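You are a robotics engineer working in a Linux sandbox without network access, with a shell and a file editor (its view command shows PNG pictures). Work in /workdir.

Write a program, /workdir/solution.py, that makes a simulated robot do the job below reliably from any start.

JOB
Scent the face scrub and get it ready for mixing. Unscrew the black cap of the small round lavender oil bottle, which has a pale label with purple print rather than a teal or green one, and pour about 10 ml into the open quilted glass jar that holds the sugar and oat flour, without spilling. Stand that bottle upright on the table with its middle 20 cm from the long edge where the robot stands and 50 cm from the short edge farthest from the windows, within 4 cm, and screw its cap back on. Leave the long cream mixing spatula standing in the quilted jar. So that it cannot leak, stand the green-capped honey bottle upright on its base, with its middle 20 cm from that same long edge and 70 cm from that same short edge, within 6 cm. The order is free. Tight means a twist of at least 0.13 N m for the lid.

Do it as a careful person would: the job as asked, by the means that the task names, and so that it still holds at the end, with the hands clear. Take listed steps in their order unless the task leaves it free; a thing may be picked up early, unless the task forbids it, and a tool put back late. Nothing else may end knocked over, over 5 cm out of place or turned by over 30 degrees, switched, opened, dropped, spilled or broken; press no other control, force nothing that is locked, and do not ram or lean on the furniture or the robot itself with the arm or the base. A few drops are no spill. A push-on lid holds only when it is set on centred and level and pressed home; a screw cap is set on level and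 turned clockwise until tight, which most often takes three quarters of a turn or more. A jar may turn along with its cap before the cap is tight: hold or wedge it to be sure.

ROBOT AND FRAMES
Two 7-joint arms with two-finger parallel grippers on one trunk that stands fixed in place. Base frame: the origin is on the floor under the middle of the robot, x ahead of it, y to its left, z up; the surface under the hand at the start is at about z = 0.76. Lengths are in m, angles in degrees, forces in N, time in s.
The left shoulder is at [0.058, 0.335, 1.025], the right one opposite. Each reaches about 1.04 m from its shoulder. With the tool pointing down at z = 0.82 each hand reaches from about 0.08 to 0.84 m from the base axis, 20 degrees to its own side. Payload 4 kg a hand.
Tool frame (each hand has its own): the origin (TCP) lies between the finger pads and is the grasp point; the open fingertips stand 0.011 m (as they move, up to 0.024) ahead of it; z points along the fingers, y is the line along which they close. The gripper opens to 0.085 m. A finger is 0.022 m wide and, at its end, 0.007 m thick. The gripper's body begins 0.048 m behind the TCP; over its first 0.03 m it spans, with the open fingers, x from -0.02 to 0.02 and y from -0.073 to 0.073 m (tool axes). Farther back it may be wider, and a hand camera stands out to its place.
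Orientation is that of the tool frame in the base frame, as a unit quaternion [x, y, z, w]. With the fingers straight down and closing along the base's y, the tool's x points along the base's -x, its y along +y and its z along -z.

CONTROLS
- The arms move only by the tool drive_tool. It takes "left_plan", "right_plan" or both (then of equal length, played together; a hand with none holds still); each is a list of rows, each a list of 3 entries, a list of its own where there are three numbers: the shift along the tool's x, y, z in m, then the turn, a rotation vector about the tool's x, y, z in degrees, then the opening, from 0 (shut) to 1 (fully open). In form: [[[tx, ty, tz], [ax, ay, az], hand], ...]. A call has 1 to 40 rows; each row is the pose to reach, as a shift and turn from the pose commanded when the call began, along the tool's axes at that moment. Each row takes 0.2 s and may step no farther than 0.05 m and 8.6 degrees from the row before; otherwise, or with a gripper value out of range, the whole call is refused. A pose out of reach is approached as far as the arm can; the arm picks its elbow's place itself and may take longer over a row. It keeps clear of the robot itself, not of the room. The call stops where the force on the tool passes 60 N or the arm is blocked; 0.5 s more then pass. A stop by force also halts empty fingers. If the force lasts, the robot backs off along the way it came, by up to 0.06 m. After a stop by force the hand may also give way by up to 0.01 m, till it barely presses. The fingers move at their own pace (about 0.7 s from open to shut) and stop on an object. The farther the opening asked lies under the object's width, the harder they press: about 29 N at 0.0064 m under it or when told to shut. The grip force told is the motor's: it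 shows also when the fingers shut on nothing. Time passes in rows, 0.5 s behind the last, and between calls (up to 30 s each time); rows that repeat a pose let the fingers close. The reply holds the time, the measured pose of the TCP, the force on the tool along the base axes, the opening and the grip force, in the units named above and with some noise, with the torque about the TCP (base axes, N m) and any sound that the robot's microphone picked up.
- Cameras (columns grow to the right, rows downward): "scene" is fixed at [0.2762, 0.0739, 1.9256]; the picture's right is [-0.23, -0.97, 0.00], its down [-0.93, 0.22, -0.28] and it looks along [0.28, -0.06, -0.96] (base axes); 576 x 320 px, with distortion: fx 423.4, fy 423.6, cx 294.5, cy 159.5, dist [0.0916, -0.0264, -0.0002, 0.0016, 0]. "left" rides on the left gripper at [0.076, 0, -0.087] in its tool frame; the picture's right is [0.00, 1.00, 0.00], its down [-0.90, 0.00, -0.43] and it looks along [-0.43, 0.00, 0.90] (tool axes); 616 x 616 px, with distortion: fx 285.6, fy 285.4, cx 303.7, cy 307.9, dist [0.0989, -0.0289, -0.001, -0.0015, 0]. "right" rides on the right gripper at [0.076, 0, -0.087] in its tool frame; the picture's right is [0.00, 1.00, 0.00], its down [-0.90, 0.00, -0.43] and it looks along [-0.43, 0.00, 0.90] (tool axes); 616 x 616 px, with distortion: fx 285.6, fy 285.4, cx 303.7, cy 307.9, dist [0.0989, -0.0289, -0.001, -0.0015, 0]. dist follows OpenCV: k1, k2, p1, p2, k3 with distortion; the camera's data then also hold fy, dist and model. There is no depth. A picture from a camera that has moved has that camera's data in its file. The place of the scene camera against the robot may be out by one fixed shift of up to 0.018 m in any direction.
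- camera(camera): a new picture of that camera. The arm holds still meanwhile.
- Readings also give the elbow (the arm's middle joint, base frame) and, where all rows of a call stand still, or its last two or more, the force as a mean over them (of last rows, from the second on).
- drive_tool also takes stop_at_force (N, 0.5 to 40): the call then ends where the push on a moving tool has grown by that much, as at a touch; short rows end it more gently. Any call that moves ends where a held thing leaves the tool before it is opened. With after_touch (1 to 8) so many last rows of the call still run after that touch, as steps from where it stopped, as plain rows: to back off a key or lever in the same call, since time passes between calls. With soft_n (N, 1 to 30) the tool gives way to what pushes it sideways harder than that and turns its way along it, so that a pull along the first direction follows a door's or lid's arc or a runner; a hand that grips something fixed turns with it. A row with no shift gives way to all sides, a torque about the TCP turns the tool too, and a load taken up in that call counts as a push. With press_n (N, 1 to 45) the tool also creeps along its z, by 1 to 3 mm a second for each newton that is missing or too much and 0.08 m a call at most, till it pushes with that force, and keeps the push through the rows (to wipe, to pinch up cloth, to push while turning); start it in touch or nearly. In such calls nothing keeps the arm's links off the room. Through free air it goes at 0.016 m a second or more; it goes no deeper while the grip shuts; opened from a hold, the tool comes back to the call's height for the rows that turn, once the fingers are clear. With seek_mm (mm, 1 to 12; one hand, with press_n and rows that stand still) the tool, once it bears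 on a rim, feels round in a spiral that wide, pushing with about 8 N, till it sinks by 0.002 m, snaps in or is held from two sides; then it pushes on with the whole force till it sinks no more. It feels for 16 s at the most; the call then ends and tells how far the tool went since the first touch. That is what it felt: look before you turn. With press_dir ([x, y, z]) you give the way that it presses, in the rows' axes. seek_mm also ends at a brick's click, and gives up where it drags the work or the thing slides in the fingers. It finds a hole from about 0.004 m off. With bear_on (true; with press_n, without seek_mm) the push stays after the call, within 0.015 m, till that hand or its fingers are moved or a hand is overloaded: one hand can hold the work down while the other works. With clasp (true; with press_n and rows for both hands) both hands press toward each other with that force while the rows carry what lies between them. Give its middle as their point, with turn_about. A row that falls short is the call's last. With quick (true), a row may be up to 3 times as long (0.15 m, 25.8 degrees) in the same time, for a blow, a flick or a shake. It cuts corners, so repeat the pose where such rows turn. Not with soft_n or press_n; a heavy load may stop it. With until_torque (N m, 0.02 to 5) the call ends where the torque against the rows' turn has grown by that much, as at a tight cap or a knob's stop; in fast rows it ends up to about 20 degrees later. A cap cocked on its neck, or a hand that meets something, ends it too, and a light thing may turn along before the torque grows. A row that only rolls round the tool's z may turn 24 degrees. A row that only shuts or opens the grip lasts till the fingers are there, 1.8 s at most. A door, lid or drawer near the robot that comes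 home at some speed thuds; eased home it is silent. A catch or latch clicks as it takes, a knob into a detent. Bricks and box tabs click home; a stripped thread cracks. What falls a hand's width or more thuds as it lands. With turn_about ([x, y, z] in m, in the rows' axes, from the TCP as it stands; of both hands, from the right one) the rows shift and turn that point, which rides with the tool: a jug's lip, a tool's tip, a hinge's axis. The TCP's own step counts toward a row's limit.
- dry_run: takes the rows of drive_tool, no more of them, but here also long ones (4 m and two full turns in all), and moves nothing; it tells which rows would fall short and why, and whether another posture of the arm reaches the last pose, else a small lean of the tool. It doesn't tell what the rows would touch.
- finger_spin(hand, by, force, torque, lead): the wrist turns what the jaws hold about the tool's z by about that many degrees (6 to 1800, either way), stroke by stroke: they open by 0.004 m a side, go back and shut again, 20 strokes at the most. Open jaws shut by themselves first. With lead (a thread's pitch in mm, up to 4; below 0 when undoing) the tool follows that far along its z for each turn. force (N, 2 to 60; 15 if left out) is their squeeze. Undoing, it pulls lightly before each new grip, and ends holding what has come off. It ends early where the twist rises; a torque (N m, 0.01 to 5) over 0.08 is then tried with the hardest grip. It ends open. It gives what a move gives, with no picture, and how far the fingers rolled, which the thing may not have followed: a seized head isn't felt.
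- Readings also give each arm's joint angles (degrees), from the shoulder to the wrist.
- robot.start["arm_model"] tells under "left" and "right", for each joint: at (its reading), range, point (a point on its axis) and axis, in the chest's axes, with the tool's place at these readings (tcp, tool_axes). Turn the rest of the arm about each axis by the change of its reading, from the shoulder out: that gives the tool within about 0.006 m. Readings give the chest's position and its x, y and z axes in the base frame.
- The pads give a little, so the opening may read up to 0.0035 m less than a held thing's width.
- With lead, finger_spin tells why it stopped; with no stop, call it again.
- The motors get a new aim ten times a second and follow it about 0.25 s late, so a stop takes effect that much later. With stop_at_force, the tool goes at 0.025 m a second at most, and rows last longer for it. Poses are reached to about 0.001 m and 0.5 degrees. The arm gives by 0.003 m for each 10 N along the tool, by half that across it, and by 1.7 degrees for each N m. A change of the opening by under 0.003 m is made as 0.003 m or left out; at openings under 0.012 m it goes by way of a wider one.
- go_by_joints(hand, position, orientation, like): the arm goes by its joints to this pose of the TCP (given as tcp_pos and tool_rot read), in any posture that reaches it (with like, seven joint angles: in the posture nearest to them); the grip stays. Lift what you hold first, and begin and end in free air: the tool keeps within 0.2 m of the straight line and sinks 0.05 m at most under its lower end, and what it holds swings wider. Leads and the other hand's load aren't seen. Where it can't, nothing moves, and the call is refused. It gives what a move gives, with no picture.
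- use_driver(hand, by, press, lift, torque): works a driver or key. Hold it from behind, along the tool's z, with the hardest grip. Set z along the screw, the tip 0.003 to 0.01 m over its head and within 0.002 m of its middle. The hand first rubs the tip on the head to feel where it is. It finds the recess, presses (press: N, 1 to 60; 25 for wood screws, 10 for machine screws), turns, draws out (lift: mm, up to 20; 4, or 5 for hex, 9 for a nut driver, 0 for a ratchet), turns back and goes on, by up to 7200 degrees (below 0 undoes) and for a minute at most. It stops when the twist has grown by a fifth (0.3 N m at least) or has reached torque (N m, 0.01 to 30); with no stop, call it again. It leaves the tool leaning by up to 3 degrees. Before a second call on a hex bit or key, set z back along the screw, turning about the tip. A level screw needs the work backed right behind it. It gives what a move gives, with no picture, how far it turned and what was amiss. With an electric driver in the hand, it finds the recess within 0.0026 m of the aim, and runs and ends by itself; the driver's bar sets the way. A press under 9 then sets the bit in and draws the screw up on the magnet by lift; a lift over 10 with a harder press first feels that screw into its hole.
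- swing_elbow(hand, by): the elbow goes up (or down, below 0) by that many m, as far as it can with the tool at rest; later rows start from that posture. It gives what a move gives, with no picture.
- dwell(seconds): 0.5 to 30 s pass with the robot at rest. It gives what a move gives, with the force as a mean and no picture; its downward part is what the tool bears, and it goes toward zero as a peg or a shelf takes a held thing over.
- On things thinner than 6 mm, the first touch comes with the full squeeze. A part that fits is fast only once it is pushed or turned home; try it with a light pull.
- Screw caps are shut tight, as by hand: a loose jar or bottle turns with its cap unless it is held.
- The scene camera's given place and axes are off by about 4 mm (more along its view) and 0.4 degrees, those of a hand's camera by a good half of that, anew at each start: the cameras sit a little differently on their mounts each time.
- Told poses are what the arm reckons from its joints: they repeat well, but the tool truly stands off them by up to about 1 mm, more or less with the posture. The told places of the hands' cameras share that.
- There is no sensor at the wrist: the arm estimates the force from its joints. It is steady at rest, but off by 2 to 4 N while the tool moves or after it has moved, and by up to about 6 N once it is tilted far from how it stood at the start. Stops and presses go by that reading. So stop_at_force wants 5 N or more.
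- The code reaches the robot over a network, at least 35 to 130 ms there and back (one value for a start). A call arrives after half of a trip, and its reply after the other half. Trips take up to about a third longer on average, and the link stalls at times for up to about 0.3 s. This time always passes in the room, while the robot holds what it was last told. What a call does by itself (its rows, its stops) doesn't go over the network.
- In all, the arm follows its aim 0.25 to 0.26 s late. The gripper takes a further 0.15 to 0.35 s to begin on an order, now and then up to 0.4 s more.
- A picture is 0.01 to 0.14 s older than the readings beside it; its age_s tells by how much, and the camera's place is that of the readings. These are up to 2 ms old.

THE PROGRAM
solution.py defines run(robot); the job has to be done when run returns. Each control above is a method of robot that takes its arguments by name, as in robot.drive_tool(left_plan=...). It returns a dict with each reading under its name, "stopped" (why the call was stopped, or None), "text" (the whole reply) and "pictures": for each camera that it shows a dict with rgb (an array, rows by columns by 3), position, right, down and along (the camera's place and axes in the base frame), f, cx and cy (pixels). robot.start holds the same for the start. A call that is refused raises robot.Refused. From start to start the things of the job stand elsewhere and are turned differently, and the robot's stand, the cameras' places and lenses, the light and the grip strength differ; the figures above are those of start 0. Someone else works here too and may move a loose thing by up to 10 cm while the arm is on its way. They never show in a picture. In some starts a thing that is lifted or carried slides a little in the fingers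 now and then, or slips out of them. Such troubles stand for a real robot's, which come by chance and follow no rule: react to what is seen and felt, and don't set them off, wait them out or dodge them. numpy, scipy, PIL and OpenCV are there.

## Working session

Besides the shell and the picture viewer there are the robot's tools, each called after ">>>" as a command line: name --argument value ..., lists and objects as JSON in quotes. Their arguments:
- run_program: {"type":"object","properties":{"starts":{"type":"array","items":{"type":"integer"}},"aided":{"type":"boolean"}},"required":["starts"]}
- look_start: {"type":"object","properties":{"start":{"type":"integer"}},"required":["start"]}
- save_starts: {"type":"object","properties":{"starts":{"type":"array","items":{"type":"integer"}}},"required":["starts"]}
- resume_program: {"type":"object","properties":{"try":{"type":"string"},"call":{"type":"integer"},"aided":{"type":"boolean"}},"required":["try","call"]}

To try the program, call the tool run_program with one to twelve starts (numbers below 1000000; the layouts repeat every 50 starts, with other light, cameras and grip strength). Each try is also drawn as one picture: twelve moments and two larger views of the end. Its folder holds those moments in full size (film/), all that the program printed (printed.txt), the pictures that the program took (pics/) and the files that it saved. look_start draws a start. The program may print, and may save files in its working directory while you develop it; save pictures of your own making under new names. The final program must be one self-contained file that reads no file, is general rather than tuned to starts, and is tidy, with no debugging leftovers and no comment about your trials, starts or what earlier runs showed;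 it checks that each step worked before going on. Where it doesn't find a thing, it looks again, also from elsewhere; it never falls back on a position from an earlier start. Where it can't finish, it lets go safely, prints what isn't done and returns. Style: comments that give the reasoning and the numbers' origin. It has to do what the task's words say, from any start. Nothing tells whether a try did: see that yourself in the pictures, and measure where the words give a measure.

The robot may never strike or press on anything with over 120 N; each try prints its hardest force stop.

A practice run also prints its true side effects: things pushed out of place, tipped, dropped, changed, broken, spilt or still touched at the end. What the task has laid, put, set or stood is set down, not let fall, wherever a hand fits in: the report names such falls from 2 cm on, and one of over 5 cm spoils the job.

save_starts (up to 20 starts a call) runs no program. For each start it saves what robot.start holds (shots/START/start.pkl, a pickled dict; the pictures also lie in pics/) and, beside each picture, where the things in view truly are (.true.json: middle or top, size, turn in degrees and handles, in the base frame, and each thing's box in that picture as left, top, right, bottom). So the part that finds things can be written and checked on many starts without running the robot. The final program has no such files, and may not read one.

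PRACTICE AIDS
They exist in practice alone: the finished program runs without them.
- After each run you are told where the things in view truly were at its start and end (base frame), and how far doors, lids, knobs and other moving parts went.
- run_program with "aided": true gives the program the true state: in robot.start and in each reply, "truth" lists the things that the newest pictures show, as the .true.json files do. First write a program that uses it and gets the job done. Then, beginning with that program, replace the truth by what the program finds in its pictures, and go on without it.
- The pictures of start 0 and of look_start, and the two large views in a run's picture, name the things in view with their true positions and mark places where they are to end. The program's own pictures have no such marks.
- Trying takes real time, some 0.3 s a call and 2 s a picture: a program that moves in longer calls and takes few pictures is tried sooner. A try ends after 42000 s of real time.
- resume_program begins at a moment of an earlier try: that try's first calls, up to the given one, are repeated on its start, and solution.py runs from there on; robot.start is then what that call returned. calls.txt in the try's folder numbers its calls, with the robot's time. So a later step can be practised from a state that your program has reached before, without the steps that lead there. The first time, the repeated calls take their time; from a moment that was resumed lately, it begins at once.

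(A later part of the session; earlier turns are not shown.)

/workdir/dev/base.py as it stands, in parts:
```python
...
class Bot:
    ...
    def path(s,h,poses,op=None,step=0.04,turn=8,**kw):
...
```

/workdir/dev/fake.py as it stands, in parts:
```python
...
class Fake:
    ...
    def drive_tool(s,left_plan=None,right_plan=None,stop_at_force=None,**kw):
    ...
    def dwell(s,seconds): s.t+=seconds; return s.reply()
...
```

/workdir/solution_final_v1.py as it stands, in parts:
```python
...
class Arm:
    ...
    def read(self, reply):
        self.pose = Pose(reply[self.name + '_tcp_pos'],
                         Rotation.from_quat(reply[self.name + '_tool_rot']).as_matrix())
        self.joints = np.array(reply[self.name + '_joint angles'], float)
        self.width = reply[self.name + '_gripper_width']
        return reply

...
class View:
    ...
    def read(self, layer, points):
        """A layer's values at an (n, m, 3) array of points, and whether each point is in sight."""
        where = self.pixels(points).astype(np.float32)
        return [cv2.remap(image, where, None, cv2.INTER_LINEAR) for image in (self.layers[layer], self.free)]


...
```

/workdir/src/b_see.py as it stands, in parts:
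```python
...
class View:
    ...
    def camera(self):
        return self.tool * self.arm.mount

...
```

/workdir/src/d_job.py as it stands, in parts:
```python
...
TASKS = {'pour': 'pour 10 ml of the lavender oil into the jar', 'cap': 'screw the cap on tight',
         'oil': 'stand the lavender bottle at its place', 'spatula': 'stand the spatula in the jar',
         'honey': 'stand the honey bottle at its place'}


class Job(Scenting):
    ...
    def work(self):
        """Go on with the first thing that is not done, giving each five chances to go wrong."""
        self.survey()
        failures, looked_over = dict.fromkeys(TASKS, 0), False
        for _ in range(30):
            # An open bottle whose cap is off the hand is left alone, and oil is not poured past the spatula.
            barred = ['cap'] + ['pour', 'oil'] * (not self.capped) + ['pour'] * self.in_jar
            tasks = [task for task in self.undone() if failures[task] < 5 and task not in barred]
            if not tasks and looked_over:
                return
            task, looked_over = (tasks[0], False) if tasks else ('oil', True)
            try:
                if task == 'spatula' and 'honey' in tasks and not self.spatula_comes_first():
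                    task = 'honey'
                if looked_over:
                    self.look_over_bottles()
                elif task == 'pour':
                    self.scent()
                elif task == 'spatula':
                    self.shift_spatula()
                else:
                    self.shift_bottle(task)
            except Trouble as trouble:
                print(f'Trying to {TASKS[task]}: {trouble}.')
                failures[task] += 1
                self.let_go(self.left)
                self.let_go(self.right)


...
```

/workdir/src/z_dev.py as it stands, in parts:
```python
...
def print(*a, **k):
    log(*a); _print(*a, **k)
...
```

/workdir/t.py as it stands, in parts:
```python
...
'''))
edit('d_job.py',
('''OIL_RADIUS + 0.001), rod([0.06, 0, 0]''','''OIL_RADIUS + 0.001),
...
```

View /workdir/v_end.png

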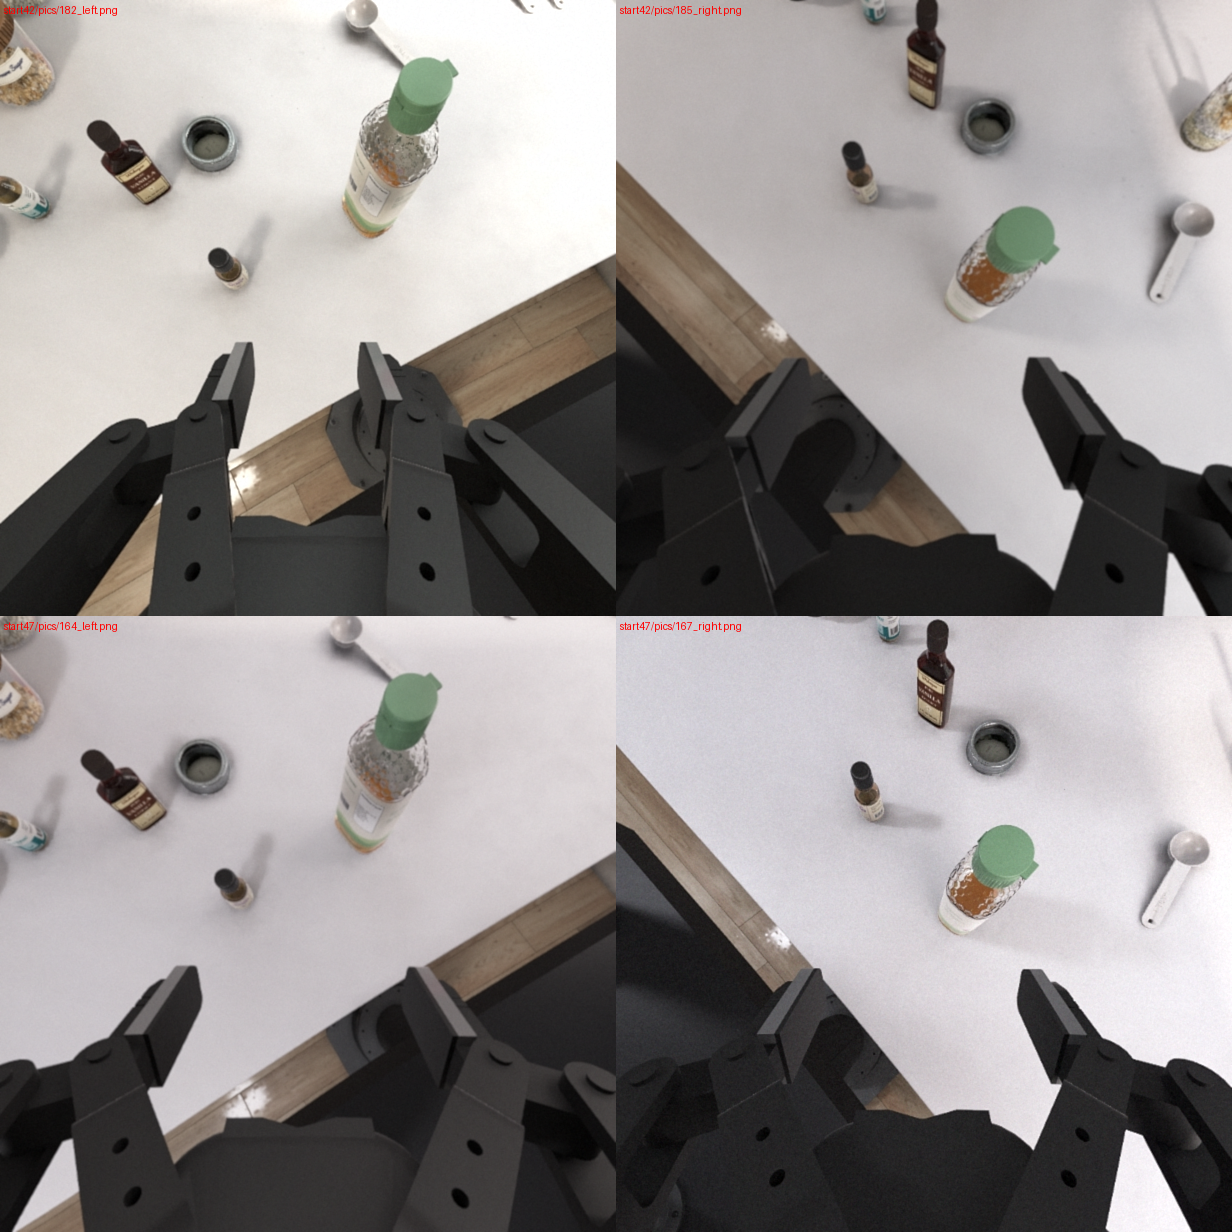

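View /workdir/v_45.png

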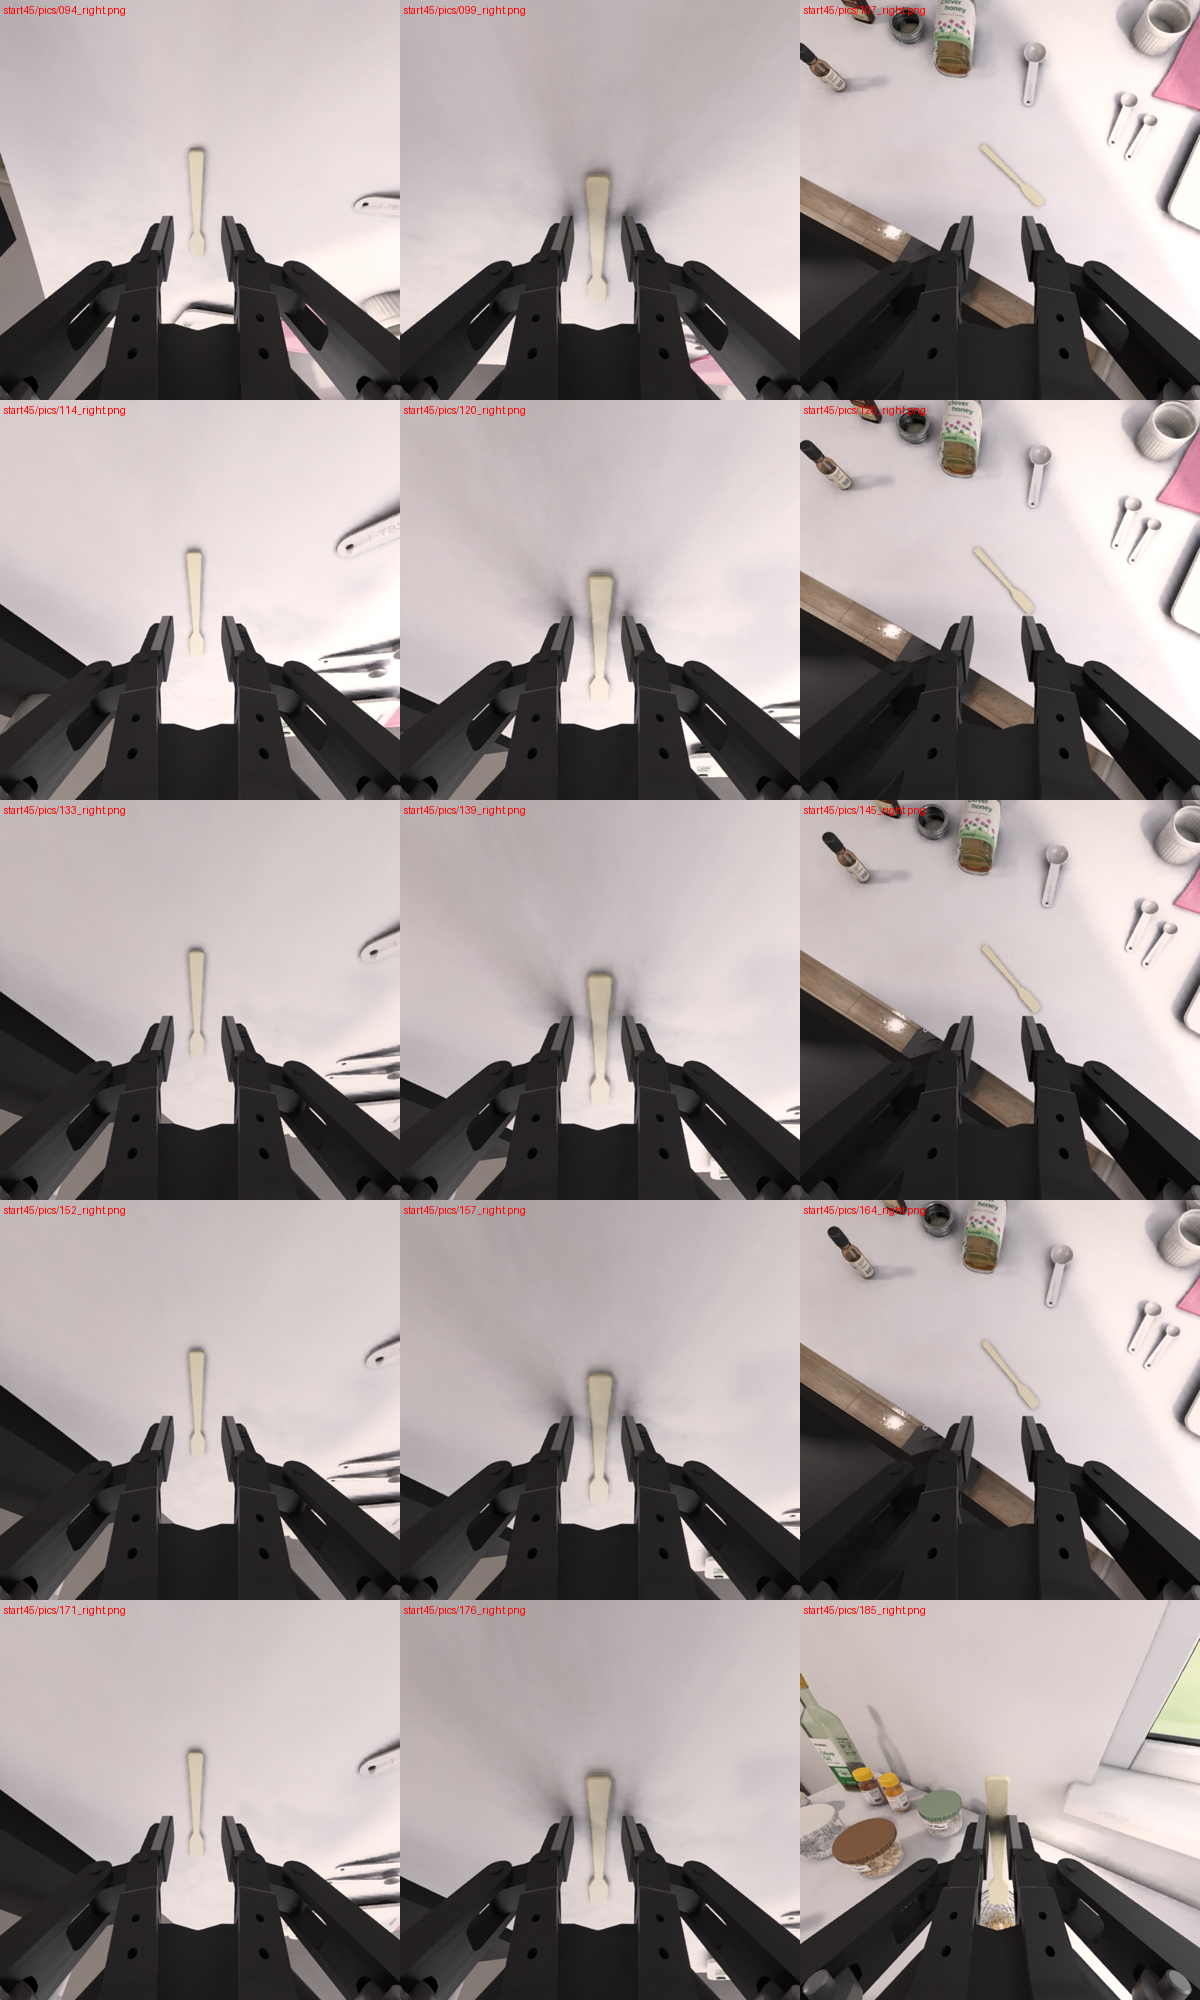

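```bash
cd /workdir; cat > dev/sheet.py <<'E'
from PIL import Image, ImageDraw
def sheet(paths, out, cols, size):
    rows=(len(paths)+cols-1)//cols
    im=Image.new('RGB',(cols*size,rows*size))
    for i,p in enumerate(paths):
        t=Image.open(p).convert('RGB').resize((size,size)); ImageDraw.Draw(t).text((4,4),p[9:],fill=(255,0,0))
        im.paste(t,((i%cols)*size,(i//cols)*size))
    im.save(out)
E
python - <<'E'
from dev.sheet import sheet
sheet(['runs/030_start42/pics/%s.png'%n for n in '149_right 153_right 161_right'.split()]+['runs/030_start47/pics/%s.png'%n for n in '122_right 127_left 144_right'.split()],'v_end2.png',3,450)
E
ls dev; ls runs | tail -30; grep -n "chest\|arm_model" -r dev/*.py | head
```

```text
alike.py
base.py
e1.py
e10.py
e11.py
e2.py
e3.py
e4.py
e5.py
e6.py
e7.py
e8.py
e9.py
ed.py
fake.py
ff.sh
fitctl.py
kin.py
lane.py
lying.py
parts.py
pourlib.py
reg.py
reg.sh
rep.py
sheet.py
tfind.py
vis.py
027_start119
028_start113
028_start120
028_start121
028_start122
028_start123
028_start124
028_start125
029_start151
029_start159
029_start170
029_start172
029_start174
029_start175
029_start176
029_start177
029_start178
029_start180
029_start181
029_start182
030_start40
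030_start41
030_start42
030_start43
030_start44
030_start45
030_start46
030_start47
030_start48
030_start49
dev/e10.py:15:        print('SEEK',b.last['clock']-t0,b.last['stopped'],[l for l in b.last['text'].split('\n') if not l.startswith(('left','right','chest','clock'))],b.last['left_tcp_pos'],b.last['left_ft_force'],b.last['right_ft_force'])
dev/e11.py:14:        print('SPIN',tq,b.last['clock']-t0,[l for l in b.last['text'].split('\n') if not l.startswith(('left','right','chest','clock'))],b.last['left_tcp_pos'],b.last['left_wrist_torque'],b.last['right_wrist_torque'],b.last['left_joint angles'][6])
dev/e3.py:23:        b.move('right',p,R,turn=2); print(th,b.last['text'].split('chest axes')[1][50:])
dev/e3.py:26:        r=robot.dwell(seconds=1.0); print(r['text'].split('chest axes')[1][50:]); 
dev/kin.py:6:        m=start['arm_model'][h]; c=np.array(start['chest position'])
```

View /workdir/v_end2.png

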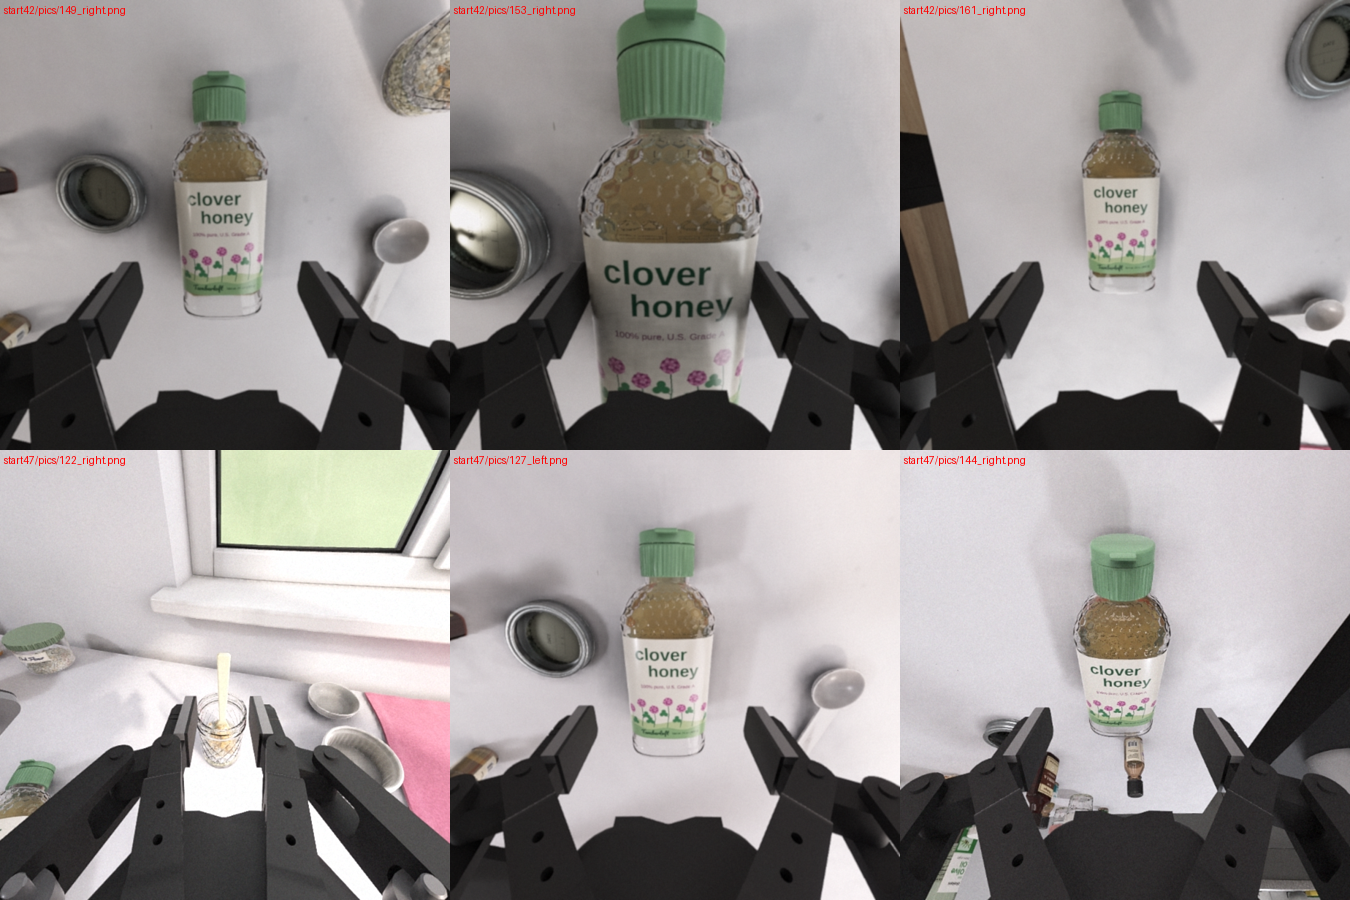

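```bash
cd /workdir/runs; for d in 029_start* 028_start*; do echo "== $d"; grep -n -A5 "move<descend" $d/log.txt | grep -E "descend<take<shift_spatula|grip<take<shift_spatula|carry<shift_spatula" | cut -c1-215 | sed -E 's/ q\[[^]]*\]//; s/<take<shift_spatula//; s/^[0-9]+[-:]//' | head -5; done 2>/dev/null | cut -c1-150 | head -90
```

```text
== 029_start151
#80 t222 drive r move<descend p[0.5766, -0.2068, 0.7945] w0.0334 F[0.9, 1.2, -0.2] 
#81 t224 drive r move<descend p[0.576, -0.2077, 0.7852] w0.0334 F[-0.2, 0.0, 0.1] stopped in row 10 (right hand): the force on the tool changed by as 
#82 t225 drive r move<descend p[0.5759, -0.2077, 0.7875] w0.0334 F[0.2, 1.5, 1.0] 
#84 t227 drive r grip<work p[0.576, -0.2074, 0.7866] w0.0000 F[0.8, 0.8, 0.8] 
#85 t228 drive r grip<work p[0.5761, -0.2074, 0.7867] w0.0338 F[0.8, 0.8, 0.8] 
== 029_start159
#78 t236 drive r move<descend p[0.5465, -0.3123, 0.7917] w0.0346 F[1.0, -1.3, 0.2] 
#79 t238 drive r move<descend p[0.5479, -0.3122, 0.7834] w0.0346 F[0.8, -1.4, 1.1] stopped in row 8 (right hand): the force on the tool changed by as 
#80 t239 drive r move<descend p[0.547, -0.3126, 0.7853] w0.0346 F[0.6, -0.8, -0.9] 
#82 t240 drive r grip<work p[0.5471, -0.3126, 0.7853] w0.0112 F[0.7, -0.7, -1.0] 
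#83 t242 drive r move<carry<shift_spatula<work p[0.5479, -0.3106, 0.9127] w0.0112 F[1.0, -1.2, -0.5] 
== 029_start170
#79 t230 drive r move<descend p[0.5544, -0.2315, 0.7941] w0.0344 F[2.2, -1.2, 1.0] 
#80 t232 drive r move<descend p[0.5554, -0.2316, 0.7847] w0.0344 F[0.0, 0.0, 2.7] stopped in row 10 (right hand): the force on the tool changed by as 
#81 t233 drive r move<descend p[0.5556, -0.2314, 0.7868] w0.0344 F[0.4, 0.1, 1.6] 
#83 t234 drive r grip<work p[0.5556, -0.2314, 0.7868] w0.0133 F[0.4, 0.2, 1.5] 
#84 t236 drive r move<carry<shift_spatula<work p[0.5544, -0.2306, 0.9146] w0.0133 F[-1.1, -0.5, 0.2] 
== 029_start172
#79 t231 drive r move<descend p[0.5242, -0.1608, 0.7941] w0.0341 F[0.9, 0.1, 3.5] 
#80 t234 drive r move<descend p[0.5249, -0.161, 0.7852] w0.0341 F[1.3, 0.2, 3.0] stopped in row 10 (right hand): the force on the tool changed by as m
#81 t234 drive r move<descend p[0.5249, -0.1608, 0.7875] w0.0341 F[1.2, 0.6, 2.0] 
#83 t236 drive r grip<work p[0.5249, -0.1608, 0.7874] w0.0133 F[1.2, 0.6, 1.8] 
#84 t237 drive r move<carry<shift_spatula<work p[0.5242, -0.1613, 0.9144] w0.0133 F[1.1, 0.0, 1.8] 
== 029_start174
#81 t222 drive r move<descend p[0.4996, -0.2519, 0.794] w0.0346 F[-0.2, 0.2, 2.1] 
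#82 t225 drive r move<descend p[0.4988, -0.2515, 0.7849] w0.0349 F[-0.8, -1.5, 2.1] stopped in row 10 (right hand): the force on the tool changed by a
#83 t226 drive r move<descend p[0.4987, -0.2514, 0.7864] w0.0346 F[0.3, 0.0, 1.4] 
#85 t227 drive r grip<work p[0.4987, -0.2514, 0.7865] w0.0133 F[0.3, 0.1, 1.5] 
#86 t229 drive r move<carry<shift_spatula<work p[0.4981, -0.2521, 0.9158] w0.0133 F[0.3, 0.1, 1.3] 
== 029_start175
#81 t237 drive r move<descend p[0.6463, -0.2248, 0.7933] w0.0344 F[1.2, 0.1, 3.8] 
#82 t239 drive r move<descend p[0.6468, -0.2243, 0.79] w0.0344 F[0.9, -0.8, 2.7] stopped in row 8 (right hand): the force on the tool changed by as mu
#83 t240 drive r move<descend p[0.6464, -0.2248, 0.7923] w0.0344 F[1.1, -2.2, 2.1] 
#91 t249 drive r move<descend p[0.5801, -0.2191, 0.7942] w0.0344 F[-0.5, -0.7, 1.6] 
#92 t252 drive r move<descend p[0.5812, -0.2199, 0.7853] w0.0344 F[-0.1, -0.7, 2.6] stopped in row 10 (right hand): the force on the tool changed by a
== 029_start176
#82 t234 drive r move<descend p[0.5101, -0.2444, 0.7942] w0.0344 F[-1.3, -0.3, 1.2] 
#83 t236 drive r move<descend p[0.5099, -0.2452, 0.7852] w0.0344 F[-0.9, 0.0, 2.6] stopped in row 10 (right hand): the force on the tool changed by as
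#84 t237 drive r move<descend p[0.5102, -0.2448, 0.7876] w0.0344 F[-1.2, -0.3, -0.4] 
#86 t238 drive r grip<work p[0.5102, -0.2448, 0.7875] w0.0136 F[-1.1, -0.3, -0.3] 
#87 t240 drive r move<carry<shift_spatula<work p[0.51, -0.2444, 0.915] w0.0136 F[-2.1, 0.5, -0.6] 
== 029_start177
#83 t247 drive r move<descend p[0.4948, -0.1271, 0.7932] w0.0335 F[-1.1, -0.5, -0.4] 
#84 t250 drive r move<descend p[0.4957, -0.1271, 0.7853] w0.0335 F[-1.1, -0.5, -0.4] stopped in row 9 (right hand): the force on the tool changed by a
#85 t250 drive r move<descend p[0.4955, -0.1271, 0.7874] w0.0335 F[-1.1, 0.0, -1.3] 
#87 t252 drive r grip<work p[0.4956, -0.1271, 0.7874] w0.0133 F[-1.1, 0.0, -1.2] 
#88 t254 drive r move<carry<shift_spatula<work p[0.4956, -0.1276, 0.9148] w0.0133 F[0.5, -0.5, -0.3] 
== 029_start178
#80 t225 drive r move<descend p[0.489, -0.2039, 0.794] w0.0341 F[0.5, -0.3, 0.6] 
#81 t227 drive r move<descend p[0.4896, -0.2045, 0.7855] w0.0341 F[0.3, 1.2, -0.2] stopped in row 10 (right hand): the force on the tool changed by as
#82 t228 drive r move<descend p[0.4896, -0.2044, 0.7877] w0.0341 F[0.2, 0.9, -1.4] 
#84 t229 drive r grip<work p[0.4893, -0.2045, 0.7868] w0.0135 F[0.4, 0.5, -1.0] 
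#85 t231 drive r move<carry<shift_spatula<work p[0.4895, -0.2045, 0.9156] w0.0135 F[1.2, -0.2, -0.8] 
== 029_start180
#78 t242 drive r move<descend p[0.4898, -0.2286, 0.7934] w0.0345 F[-0.2, -0.7, -1.3] 
#79 t244 drive r move<descend p[0.4905, -0.2284, 0.7851] w0.0345 F[-0.1, -2.0, 0.0] stopped in row 9 (right hand): the force on the tool changed by as
#80 t245 drive r move<descend p[0.49, -0.228, 0.7863] w0.0345 F[-1.1, -1.4, -1.3] 
#82 t247 drive r grip<work p[0.4901, -0.228, 0.7864] w0.0132 F[-1.1, -1.4, -1.3] 
#83 t248 drive r move<carry<shift_spatula<work p[0.4895, -0.2287, 0.915] w0.0132 F[-0.2, -1.1, -1.5] 
== 029_start181
#102 t278 drive r move<descend p[0.5478, -0.2072, 0.7932] w0.0344 F[1.8, -0.6, -1.2] 
#103 t281 drive r move<descend p[0.5483, -0.2082, 0.7856] w0.0344 F[-0.7, -0.6, -0.8] stopped in row 9 (right hand): the force on the tool changed by 
#104 t282 drive r move<descend p[0.5478, -0.2081, 0.788] w0.0344 F[-0.7, -0.3, -2.2] 
#106 t283 drive r grip<work p[0.5482, -0.2078, 0.7873] w0.0132 F[-0.3, -0.3, -1.5] 
#107 t285 drive r move<carry<shift_spatula<work p[0.5461, -0.2079, 0.9156] w0.0132 F[0.1, 0.4, -0.7] 
== 029_start182
#97 t261 drive r move<descend p[0.4975, -0.2239, 0.7937] w0.0336 F[-0.9, -0.7, -1.0] 
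#98 t263 drive r move<descend p[0.4979, -0.2241, 0.7853] w0.0336 F[0.7, 0.7, -0.9] stopped in row 8 (right hand): the force on the tool changed by as 
#99 t264 drive r move<descend p[0.4978, -0.224, 0.7875] w0.0336 F[-0.4, 1.6, -1.2] 
#101 t265 drive r grip<work p[0.4978, -0.224, 0.7874] w0.0132 F[-0.4, 0.4, -1.0] 
#102 t267 drive r move<carry<shift_spatula<work p[0.4965, -0.224, 0.9148] w0.0132 F[-0.5, -1.8, -0.5] 
== 028_start113
== 028_start120
== 028_start121
== 028_start122
== 028_start123
== 028_start124
== 028_start125
```

```bash
cd /workdir; cat > solution.py <<'E'
import numpy as np
from scipy.spatial.transform import Rotation
def show(tag, r):
    print(tag, r['right_tcp_pos'], 'w', r['right_gripper_width'], 'g', r['right_grasp_force'], 'F', r['right_ft_force'], 'T', r['right_wrist_torque'], r.get('stopped'))
def run(robot):
    r = robot.start
    show('start', r); print(r['right_tool_rot'], r['right_joint angles'])
    R = Rotation.from_quat(r['right_tool_rot']).as_matrix()
    def go(dz, n, op, **k):
        return robot.drive_tool(right_plan=[[(R.T @ np.array([0, 0, dz * (i + 1) / n])).tolist(), [0, 0, 0], op] for i in range(n)], **k)
    def truth():
        t = robot.camera(camera='right').get('truth') or []
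        print('   ', [(x['centre'], x['yaw'], x['tilt']) for x in t if x['name'].startswith('mixing')])
    truth()
    show('dwell', robot.dwell(seconds=0.5))
    show('grip', go(0, 1, 0)); truth()
    for dz in (0.002, 0.003, 0.01, 0.03, 0.05):
        show('up %g' % dz, go(dz, 2, 0)); truth()
E
sed -n '88,104p' runs/030_start45/calls.txt; head -3 runs/030_start45/calls.txt
```

```text
88 239.9 s drive_tool
89 243.2 s drive_tool
90 243.3 s camera
91 247.0 s drive_tool
92 250.6 s drive_tool
93 250.7 s camera
94 252.4 s drive_tool
95 255.7 s drive_tool
96 258.1 s drive_tool
97 258.9 s drive_tool
98 259.0 s camera
99 260.3 s drive_tool
100 261.7 s drive_tool
101 262.5 s drive_tool
102 263.8 s drive_tool
103 266.6 s drive_tool
104 266.7 s camera
1 5.8 s drive_tool
2 5.9 s camera
3 8.3 s drive_tool
```

>>> resume_program --try "030_start45" --call 98 --aided true

```text
start 45: the program ran to its end; ended at 266 s after 14 calls; force stops 0; side effects: none; picture: runs/031_start45/film.png
truly, at the start (base frame, m): lavender oil bottle middle [0.685, 0.365, 0.8], turned -80.0 degrees; quilted glass jar middle [0.835, 0.102, 0.811], turned 146.0 degrees; mixing spatula middle [0.445, -0.197, 0.762], turned -69.0 degrees; honey bottle middle [0.666, 0.091, 0.788], turned -66.0 degrees; vanilla cap middle [0.61, 0.295, 0.858], turned -78.0 degrees
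truly, at the end (base frame, m): lavender oil bottle middle [0.447, 0.251, 0.8], turned -99.0 degrees; quilted glass jar middle [0.835, 0.102, 0.811], turned 146.0 degrees; mixing spatula middle [0.452, -0.146, 0.762], turned -107.0 degrees; honey bottle middle [0.666, 0.091, 0.788], turned -66.0 degrees; large measuring spoon middle [0.665, -0.092, 0.769], turned 20.0 degrees; medium measuring spoon middle [0.659, -0.3, 0.766], turned 7.0 degrees; small measuring spoon middle [0.641, -0.349, 0.765], turned -2.0 degrees; lid middle [0.447, 0.251, 0.835], turned 172.0 degrees; vanilla cap middle [0.61, 0.295, 0.858], turned -78.0 degrees; lid middle [0.65, 0.435, 0.834], turned -105.0 degrees; metal screw band middle [0.635, 0.198, 0.768], turned -60.0 degrees; flat metal lid middle [0.635, 0.198, 0.761], turned -76.0 degrees; gift jar lid middle [0.605, 0.55, 0.811], turned -90.0 degrees; honey cap middle [0.743, 0.125, 0.788], turned -66.0 degrees; vanilla extract bottle middle [0.61, 0.295, 0.811], turned -78.0 degrees; honey flip lid middle [0.755, 0.13, 0.789], turned to 0.0 degrees (shut 0.0, open 165.0)
truly, parts that move: kitchen scale tare button slides from 0 (shut) to 2 (open) mm: -0 at the start, -0 to -0 on the way, -0 at the end; honey flip lid turns from 0 (shut) to 165 (open) degrees: 0 at the start, 0 to 0 on the way, 0 at the end
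start [0.4655, -0.1054, 0.7873] w 0.0338 g 0.1 F [0.6, -0.3, -1.7] T [-0.14, 0.19, -0.19] None
[0.799, 0.587, -0.106, 0.077] [33.6, 46.9, -2.0, 89.2, 12.5, 56.6, 29.3]
    [([0.452, -0.155, 0.762], -107.0, 0)]
dwell [0.4655, -0.1055, 0.7873] w 0.0338 g 0.1 F [0.6, -0.3, -1.6] T [-0.13, 0.17, -0.18] None
grip [0.4655, -0.1055, 0.7873] w 0.0133 g 31.1 F [0.5, -0.3, -1.6] T [-0.14, 0.17, -0.2] None
    [([0.451, -0.155, 0.763], -106.0, 0)]
up 0.002 [0.4655, -0.1055, 0.7893] w 0.0133 g 30.8 F [1.0, -0.4, -1.3] T [-0.04, 0.21, -0.36] None
    [([0.451, -0.155, 0.764], -106.0, 0)]
up 0.003 [0.4656, -0.1054, 0.792] w 0.0133 g 30.8 F [2.3, -0.3, 0.0] T [-0.06, 0.45, -0.45] None
    [([0.451, -0.155, 0.767], -106.0, 0)]
up 0.01 [0.4661, -0.1053, 0.8025] w 0.0133 g 30.4 F [2.0, -0.8, -0.6] T [0.09, 0.42, -0.31] None
    [([0.452, -0.155, 0.778], -106.0, 0)]
up 0.03 [0.4657, -0.1058, 0.8326] w 0.0122 g 1.6 F [1.2, -0.3, -0.6] T [-0.18, 0.38, -0.37] None
    [([0.452, -0.146, 0.77], -107.0, 1)]
up 0.05 [0.4665, -0.1054, 0.8391] w 0.0 g 24.9 F [2.3, -1.3, -0.3] T [0.0, 0.33, -0.36] stopped in row 1 (right hand): the held thing left the tool; the commanded pose is now the measured one
    [([0.452, -0.146, 0.762], -107.0, 0)]
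```

```bash
cd /workdir; cp solution_final_v1.py solution.py; md5sum solution.py; python - <<'E'
import glob, re, collections, os
rows=[]
for d in sorted(glob.glob('runs/0[12][0-9]_start*')+glob.glob('runs/030_start*')):
    p=d+'/printed.txt'; s=d+'/solution.py'
    if not os.path.exists(p) or not os.path.exists(s): continue
    src=open(s).read()
    if 'def shift_spatula' not in src or 'DRILL' in src: continue
    t=open(p).read()
    c={n:len(re.findall('the %s slipped'%n,t)) for n in ('spatula','honey','oil')}
    rows.append((d,c))
print(len(rows))
for n in ('spatula','honey','oil'):
    print(n, sorted(collections.Counter(c[n] for _,c in rows).items()))
for d,c in rows:
    if any(c.values()): print(d,c)
E
```

```text
0aa119d2bef209270d3c0b0a44e15a71  solution.py
50
spatula [(0, 43), (1, 6), (4, 1)]
honey [(0, 50)]
oil [(0, 50)]
runs/024_start5 {'spatula': 1, 'honey': 0, 'oil': 0}
runs/025_start56 {'spatula': 1, 'honey': 0, 'oil': 0}
runs/025_start58 {'spatula': 1, 'honey': 0, 'oil': 0}
runs/025_start69 {'spatula': 1, 'honey': 0, 'oil': 0}
runs/029_start175 {'spatula': 1, 'honey': 0, 'oil': 0}
runs/030_start42 {'spatula': 1, 'honey': 0, 'oil': 0}
runs/030_start45 {'spatula': 4, 'honey': 0, 'oil': 0}
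```

```bash
cd /workdir; cat > solution.py <<'E'
import numpy as np
from scipy.spatial.transform import Rotation
def show(tag, r):
    print(tag, r['right_tcp_pos'], 'w', r['right_gripper_width'], 'g', r['right_grasp_force'], 'F', r['right_ft_force'], r.get('stopped'))
def run(robot):
    r = robot.start
    R = Rotation.from_quat(r['right_tool_rot']).as_matrix()
    def go(dz, n, op, **k):
        return robot.drive_tool(right_plan=[[(R.T @ np.array([0, 0, dz * (i + 1) / n])).tolist(), [0, 0, 0], op] for i in range(n)], **k)
    def truth():
        t = robot.camera(camera='right').get('truth') or []
        print('   ', [(x['centre'], x['yaw'], x['tilt']) for x in t if x['name'].startswith('mixing')])
    show('lower', go(-0.0013, 1, 0.4))
    show('grip', go(0, 1, 0)); truth()
    for dz in (0.015, 0.01, 0.01, 0.01, 0.03, 0.05):
        show('up %g' % dz, go(dz, 2, 0)); truth()
E
```

```text
(no output)
```

>>> resume_program --try "030_start45" --call 98 --aided true

```text
start 45: the program ran to its end; ended at 267 s after 15 calls; force stops 0; side effects: spatula is still touched; picture: runs/032_start45/film.png
truly, at the start (base frame, m): lavender oil bottle middle [0.685, 0.365, 0.8], turned -80.0 degrees; quilted glass jar middle [0.835, 0.102, 0.811], turned 146.0 degrees; mixing spatula middle [0.445, -0.197, 0.762], turned -69.0 degrees; honey bottle middle [0.666, 0.091, 0.788], turned -66.0 degrees; vanilla cap middle [0.61, 0.295, 0.858], turned -78.0 degrees
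truly, at the end (base frame, m): lavender oil bottle middle [0.447, 0.251, 0.8], turned -99.0 degrees; quilted glass jar middle [0.835, 0.102, 0.811], turned 146.0 degrees; mixing spatula middle [0.451, -0.156, 0.887], turned -107.0 degrees; honey bottle middle [0.666, 0.091, 0.788], turned -66.0 degrees; large measuring spoon middle [0.665, -0.092, 0.769], turned 20.0 degrees; medium measuring spoon middle [0.659, -0.3, 0.766], turned 7.0 degrees; lid middle [0.447, 0.251, 0.835], turned 172.0 degrees; vanilla cap middle [0.61, 0.295, 0.858], turned -78.0 degrees; small measuring spoon middle [0.641, -0.349, 0.765], turned -2.0 degrees; lid middle [0.65, 0.435, 0.834], turned -105.0 degrees; gift jar lid middle [0.605, 0.55, 0.811], turned -90.0 degrees; vanilla extract bottle middle [0.61, 0.295, 0.811], turned -78.0 degrees; metal screw band middle [0.635, 0.198, 0.768], turned -60.0 degrees; flat metal lid middle [0.635, 0.198, 0.761], turned -76.0 degrees; tea tree oil bottle middle [0.65, 0.435, 0.8], turned -105.0 degrees; honey cap middle [0.743, 0.125, 0.788], turned -66.0 degrees
truly, parts that move: honey flip lid turns from 0 (shut) to 165 (open) degrees: 0 at the start, 0 to 0 on the way, 0 at the end
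lower [0.4655, -0.1053, 0.786] w 0.0338 g 0.1 F [1.5, -1.9, -1.3] None
grip [0.4657, -0.1052, 0.7864] w 0.0133 g 30.6 F [1.5, -2.1, 0.1] None
    [([0.451, -0.155, 0.763], -107.0, 0)]
up 0.015 [0.4661, -0.1049, 0.801] w 0.0133 g 30.6 F [1.0, -1.1, -0.8] None
    [([0.451, -0.155, 0.777], -107.0, 0)]
up 0.01 [0.4657, -0.1056, 0.8112] w 0.0133 g 30.6 F [2.6, -0.6, -0.3] None
    [([0.451, -0.155, 0.787], -107.0, 0)]
up 0.01 [0.4661, -0.1053, 0.8211] w 0.0133 g 30.8 F [0.8, -1.6, -0.8] None
    [([0.451, -0.155, 0.797], -107.0, 0)]
up 0.01 [0.4654, -0.1057, 0.8309] w 0.0133 g 30.3 F [1.1, -0.6, -1.5] None
    [([0.451, -0.155, 0.807], -107.0, 0)]
up 0.03 [0.4663, -0.1054, 0.8606] w 0.0133 g 30.7 F [1.6, -1.2, -1.9] None
    [([0.451, -0.155, 0.837], -107.0, 0)]
up 0.05 [0.4657, -0.1061, 0.9112] w 0.0133 g 30.8 F [1.3, -2.3, 0.1] None
    [([0.451, -0.156, 0.887], -107.0, 0)]
```

```bash
cd /workdir; cat > solution.py <<'E'
import numpy as np
from scipy.spatial.transform import Rotation as Ro
def run(robot):
    S = {'r': robot.start}
    def pose(): return np.array(S['r']['right_tcp_pos']), Ro.from_quat(S['r']['right_tool_rot'])
    p0, R0 = pose()
    C = {'p': p0, 'R': R0}
    def go(p, R, n, op):
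        a, A = C['p'], C['R']
        d, v = A.inv().apply(p - a), (A.inv() * R).as_rotvec(degrees=True)
        n = max(n, int(np.linalg.norm(v) / 8) + 1, int(np.linalg.norm(d) / 0.04) + 1)
        S['r'] = robot.drive_tool(right_plan=[[(d * (i + 1) / n).tolist(), (v * (i + 1) / n).tolist(), op] for i in range(n)])
        C['p'], C['R'] = pose() if S['r']['stopped'] else (p, R)
    def truth():
        t = robot.camera(camera='right').get('truth') or []
        return [(np.array(x['centre']), x['yaw'], x['tilt']) for x in t if x['name'].startswith('mixing')][0]
    c0, y0, _ = truth()
    for h in (0.7873, 0.7860, 0.7883, 0.7873, 0.7860, 0.7852, 0.7883, 0.7873, 0.7860, 0.7893, 0.7873, 0.7860, 0.7883, 0.7852):
        c, y, _ = truth()
        T = Ro.from_euler('z', y - y0, degrees=True)
        p, R = c + T.apply(p0 - c0), T * R0
        p[2] = h
        go(p + [0, 0, 0.012], R, 2, 0.4); go(p, R, 3, 0.4); go(p, R, 1, 0)
        z, w, F = S['r']['right_tcp_pos'][2], S['r']['right_gripper_width'], S['r']['right_ft_force'][2]
        go(p + [0, 0, 0.06], R, 2, 0); st = S['r']['stopped']; go(C['p'], C['R'], 5, 0)
        w2 = S['r']['right_gripper_width']; t = truth()
        print('h %.4f z %.4f w %.4f Fz %.1f -> w %.4f %s rise %.3f tilt %s' % (h, z, w, F, w2, 'LEFT' if st else '', t[0][2] - 0.762, t[2]))
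        if w2 > 0.006:
            go(p + [0, 0, 0.001], R, 5, 0)
        go(C['p'], C['R'], 1, 0.4); go(p + [0, 0, 0.04], R, 2, 0.4)
E
```

```text
(no output)
```

>>> resume_program --try "030_start45" --call 98 --aided true

```text
start 45: the program ran to its end; ended at 393 s after 140 calls; force stops 0; side effects: none; picture: runs/033_start45/film.png
truly, at the start (base frame, m): lavender oil bottle middle [0.685, 0.365, 0.8], turned -80.0 degrees; quilted glass jar middle [0.835, 0.102, 0.811], turned 146.0 degrees; mixing spatula middle [0.445, -0.197, 0.762], turned -69.0 degrees; honey bottle middle [0.666, 0.091, 0.788], turned -66.0 degrees; vanilla cap middle [0.61, 0.295, 0.858], turned -78.0 degrees
truly, at the end (base frame, m): lavender oil bottle middle [0.447, 0.251, 0.8], turned -99.0 degrees; quilted glass jar middle [0.835, 0.102, 0.811], turned 146.0 degrees; mixing spatula middle [0.44, -0.136, 0.762], turned -98.0 degrees; honey bottle middle [0.666, 0.091, 0.788], turned -66.0 degrees; large measuring spoon middle [0.665, -0.092, 0.769], turned 20.0 degrees; medium measuring spoon middle [0.659, -0.3, 0.766], turned 7.0 degrees; lid middle [0.447, 0.251, 0.835], turned 172.0 degrees; vanilla cap middle [0.61, 0.295, 0.858], turned -78.0 degrees; small measuring spoon middle [0.641, -0.349, 0.765], turned -2.0 degrees; metal screw band middle [0.635, 0.198, 0.768], turned -60.0 degrees; flat metal lid middle [0.635, 0.198, 0.761], turned -76.0 degrees; lid middle [0.65, 0.435, 0.834], turned -105.0 degrees; gift jar lid middle [0.605, 0.55, 0.811], turned -90.0 degrees; honey cap middle [0.743, 0.125, 0.788], turned -66.0 degrees; vanilla extract bottle middle [0.61, 0.295, 0.811], turned -78.0 degrees; honey flip lid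 middle [0.755, 0.13, 0.789], turned to 0.0 degrees (shut 0.0, open 165.0)
truly, parts that move: honey flip lid turns from 0 (shut) to 165 (open) degrees: 0 at the start, 0 to 0 on the way, 0 at the end
h 0.7873 z 0.7872 w 0.0133 Fz -0.4 -> w 0.0133  rise 0.061 tilt 0
h 0.7860 z 0.7865 w 0.0133 Fz 2.2 -> w 0.0133  rise 0.060 tilt 0
h 0.7883 z 0.7879 w 0.0137 Fz 0.5 -> w 0.0137  rise 0.061 tilt 0
h 0.7873 z 0.7872 w 0.0137 Fz 0.6 -> w 0.0133  rise 0.060 tilt 1
h 0.7860 z 0.7865 w 0.0133 Fz 1.9 -> w 0.0133  rise 0.060 tilt 0
h 0.7852 z 0.7866 w 0.0133 Fz 2.1 -> w 0.0133  rise 0.059 tilt 0
h 0.7883 z 0.7883 w 0.0133 Fz 0.1 -> w 0.0133  rise 0.061 tilt 0
h 0.7873 z 0.7868 w 0.0133 Fz 1.2 -> w 0.0133  rise 0.061 tilt 0
h 0.7860 z 0.7866 w 0.0133 Fz 3.0 -> w 0.0133  rise 0.060 tilt 0
h 0.7893 z 0.7890 w 0.0133 Fz 0.4 -> w 0.0000  rise 0.000 tilt 0
h 0.7873 z 0.7875 w 0.0137 Fz 0.8 -> w 0.0137  rise 0.060 tilt 0
h 0.7860 z 0.7866 w 0.0133 Fz 0.3 -> w 0.0133  rise 0.060 tilt 0
h 0.7883 z 0.7889 w 0.0133 Fz 1.3 -> w 0.0133  rise 0.060 tilt 0
h 0.7852 z 0.7864 w 0.0137 Fz 3.1 -> w 0.0137  rise 0.060 tilt 0
```

```bash
cd /workdir; cp -r src src_old6; cd src; python - <<'E'
s=open('d_job.py').read()
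a='''        """Go on with the first thing that is not done, giving each five chances to go wrong."""
'''
b='''        """Go on with the first thing that is not done, until each is done or has used up its chances."""
'''
assert s.count(a)==1; s=s.replace(a,b)
a='''        for _ in range(30):
            # An open bottle'''
b='''        for _ in range(CHANCES * len(TASKS)):
            # An open bottle'''
assert s.count(a)==1; s=s.replace(a,b)
a="failures[task] < 5 and"; assert s.count(a)==1; s=s.replace(a,"failures[task] < CHANCES and")
a="""         'honey': 'stand the honey bottle at its place'}
"""
b=a+"""CHANCES = 9                 # a slip costs only half a minute, and slips may come several in a row
"""
assert s.count(a)==1; s=s.replace(a,b)
open('d_job.py','w').write(s)
E
cat a_head.py b_see.py c_move.py d_job.py > ../solution.py; cd ..; python -m py_compile solution.py && echo compiled; diff solution_final_v1.py solution.py; awk 'length>110' solution.py; cp solution.py solution_final_v2.py; ls runs | sed 's/.*start//' | sort -n | uniq | tr '\n' ' '; echo; ls runs/030_start45/pics | head -8; head -c 700 runs/030_start45/pics/046_right.json
```

```text
compiled
1697a1698
> CHANCES = 9                 # a slip costs only half a minute, and slips may come several in a row
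1867c1868
<         """Go on with the first thing that is not done, giving each five chances to go wrong."""
---
>         """Go on with the first thing that is not done, until each is done or has used up its chances."""
1870c1871
<         for _ in range(30):
---
>         for _ in range(CHANCES * len(TASKS)):
1873c1874
<             tasks = [task for task in self.undone() if failures[task] < 5 and task not in barred]
---
>             tasks = [task for task in self.undone() if failures[task] < CHANCES and task not in barred]
0 1 2 3 4 5 6 7 8 9 10 11 12 13 14 15 16 17 21 23 29 33 36 40 41 42 43 44 45 46 47 48 49 56 57 58 62 63 64 65 67 68 69 86 100 101 102 103 104 105 106 107 108 109 110 111 112 113 114 115 116 117 118 119 120 121 122 123 124 125 151 159 170 172 174 175 176 177 178 180 181 182 
000_left.json
000_left.png
000_right.json
000_right.png
000_scene.json
000_scene.png
003_right.json
003_right.png
{"position": [0.4886, -0.0072, 0.9762], "right": [0.9396, -0.3425, -0.003], "down": [-0.1477, -0.3972, -0.9057], "along": [0.3091, 0.8515, -0.4238], "f": 285.6, "cx": 303.7, "cy": 307.9, "fy": 285.4, "dist": [0.0989, -0.0289, -0.001, -0.0015, 0], "model": "radial", "age_s": 0.04}
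```

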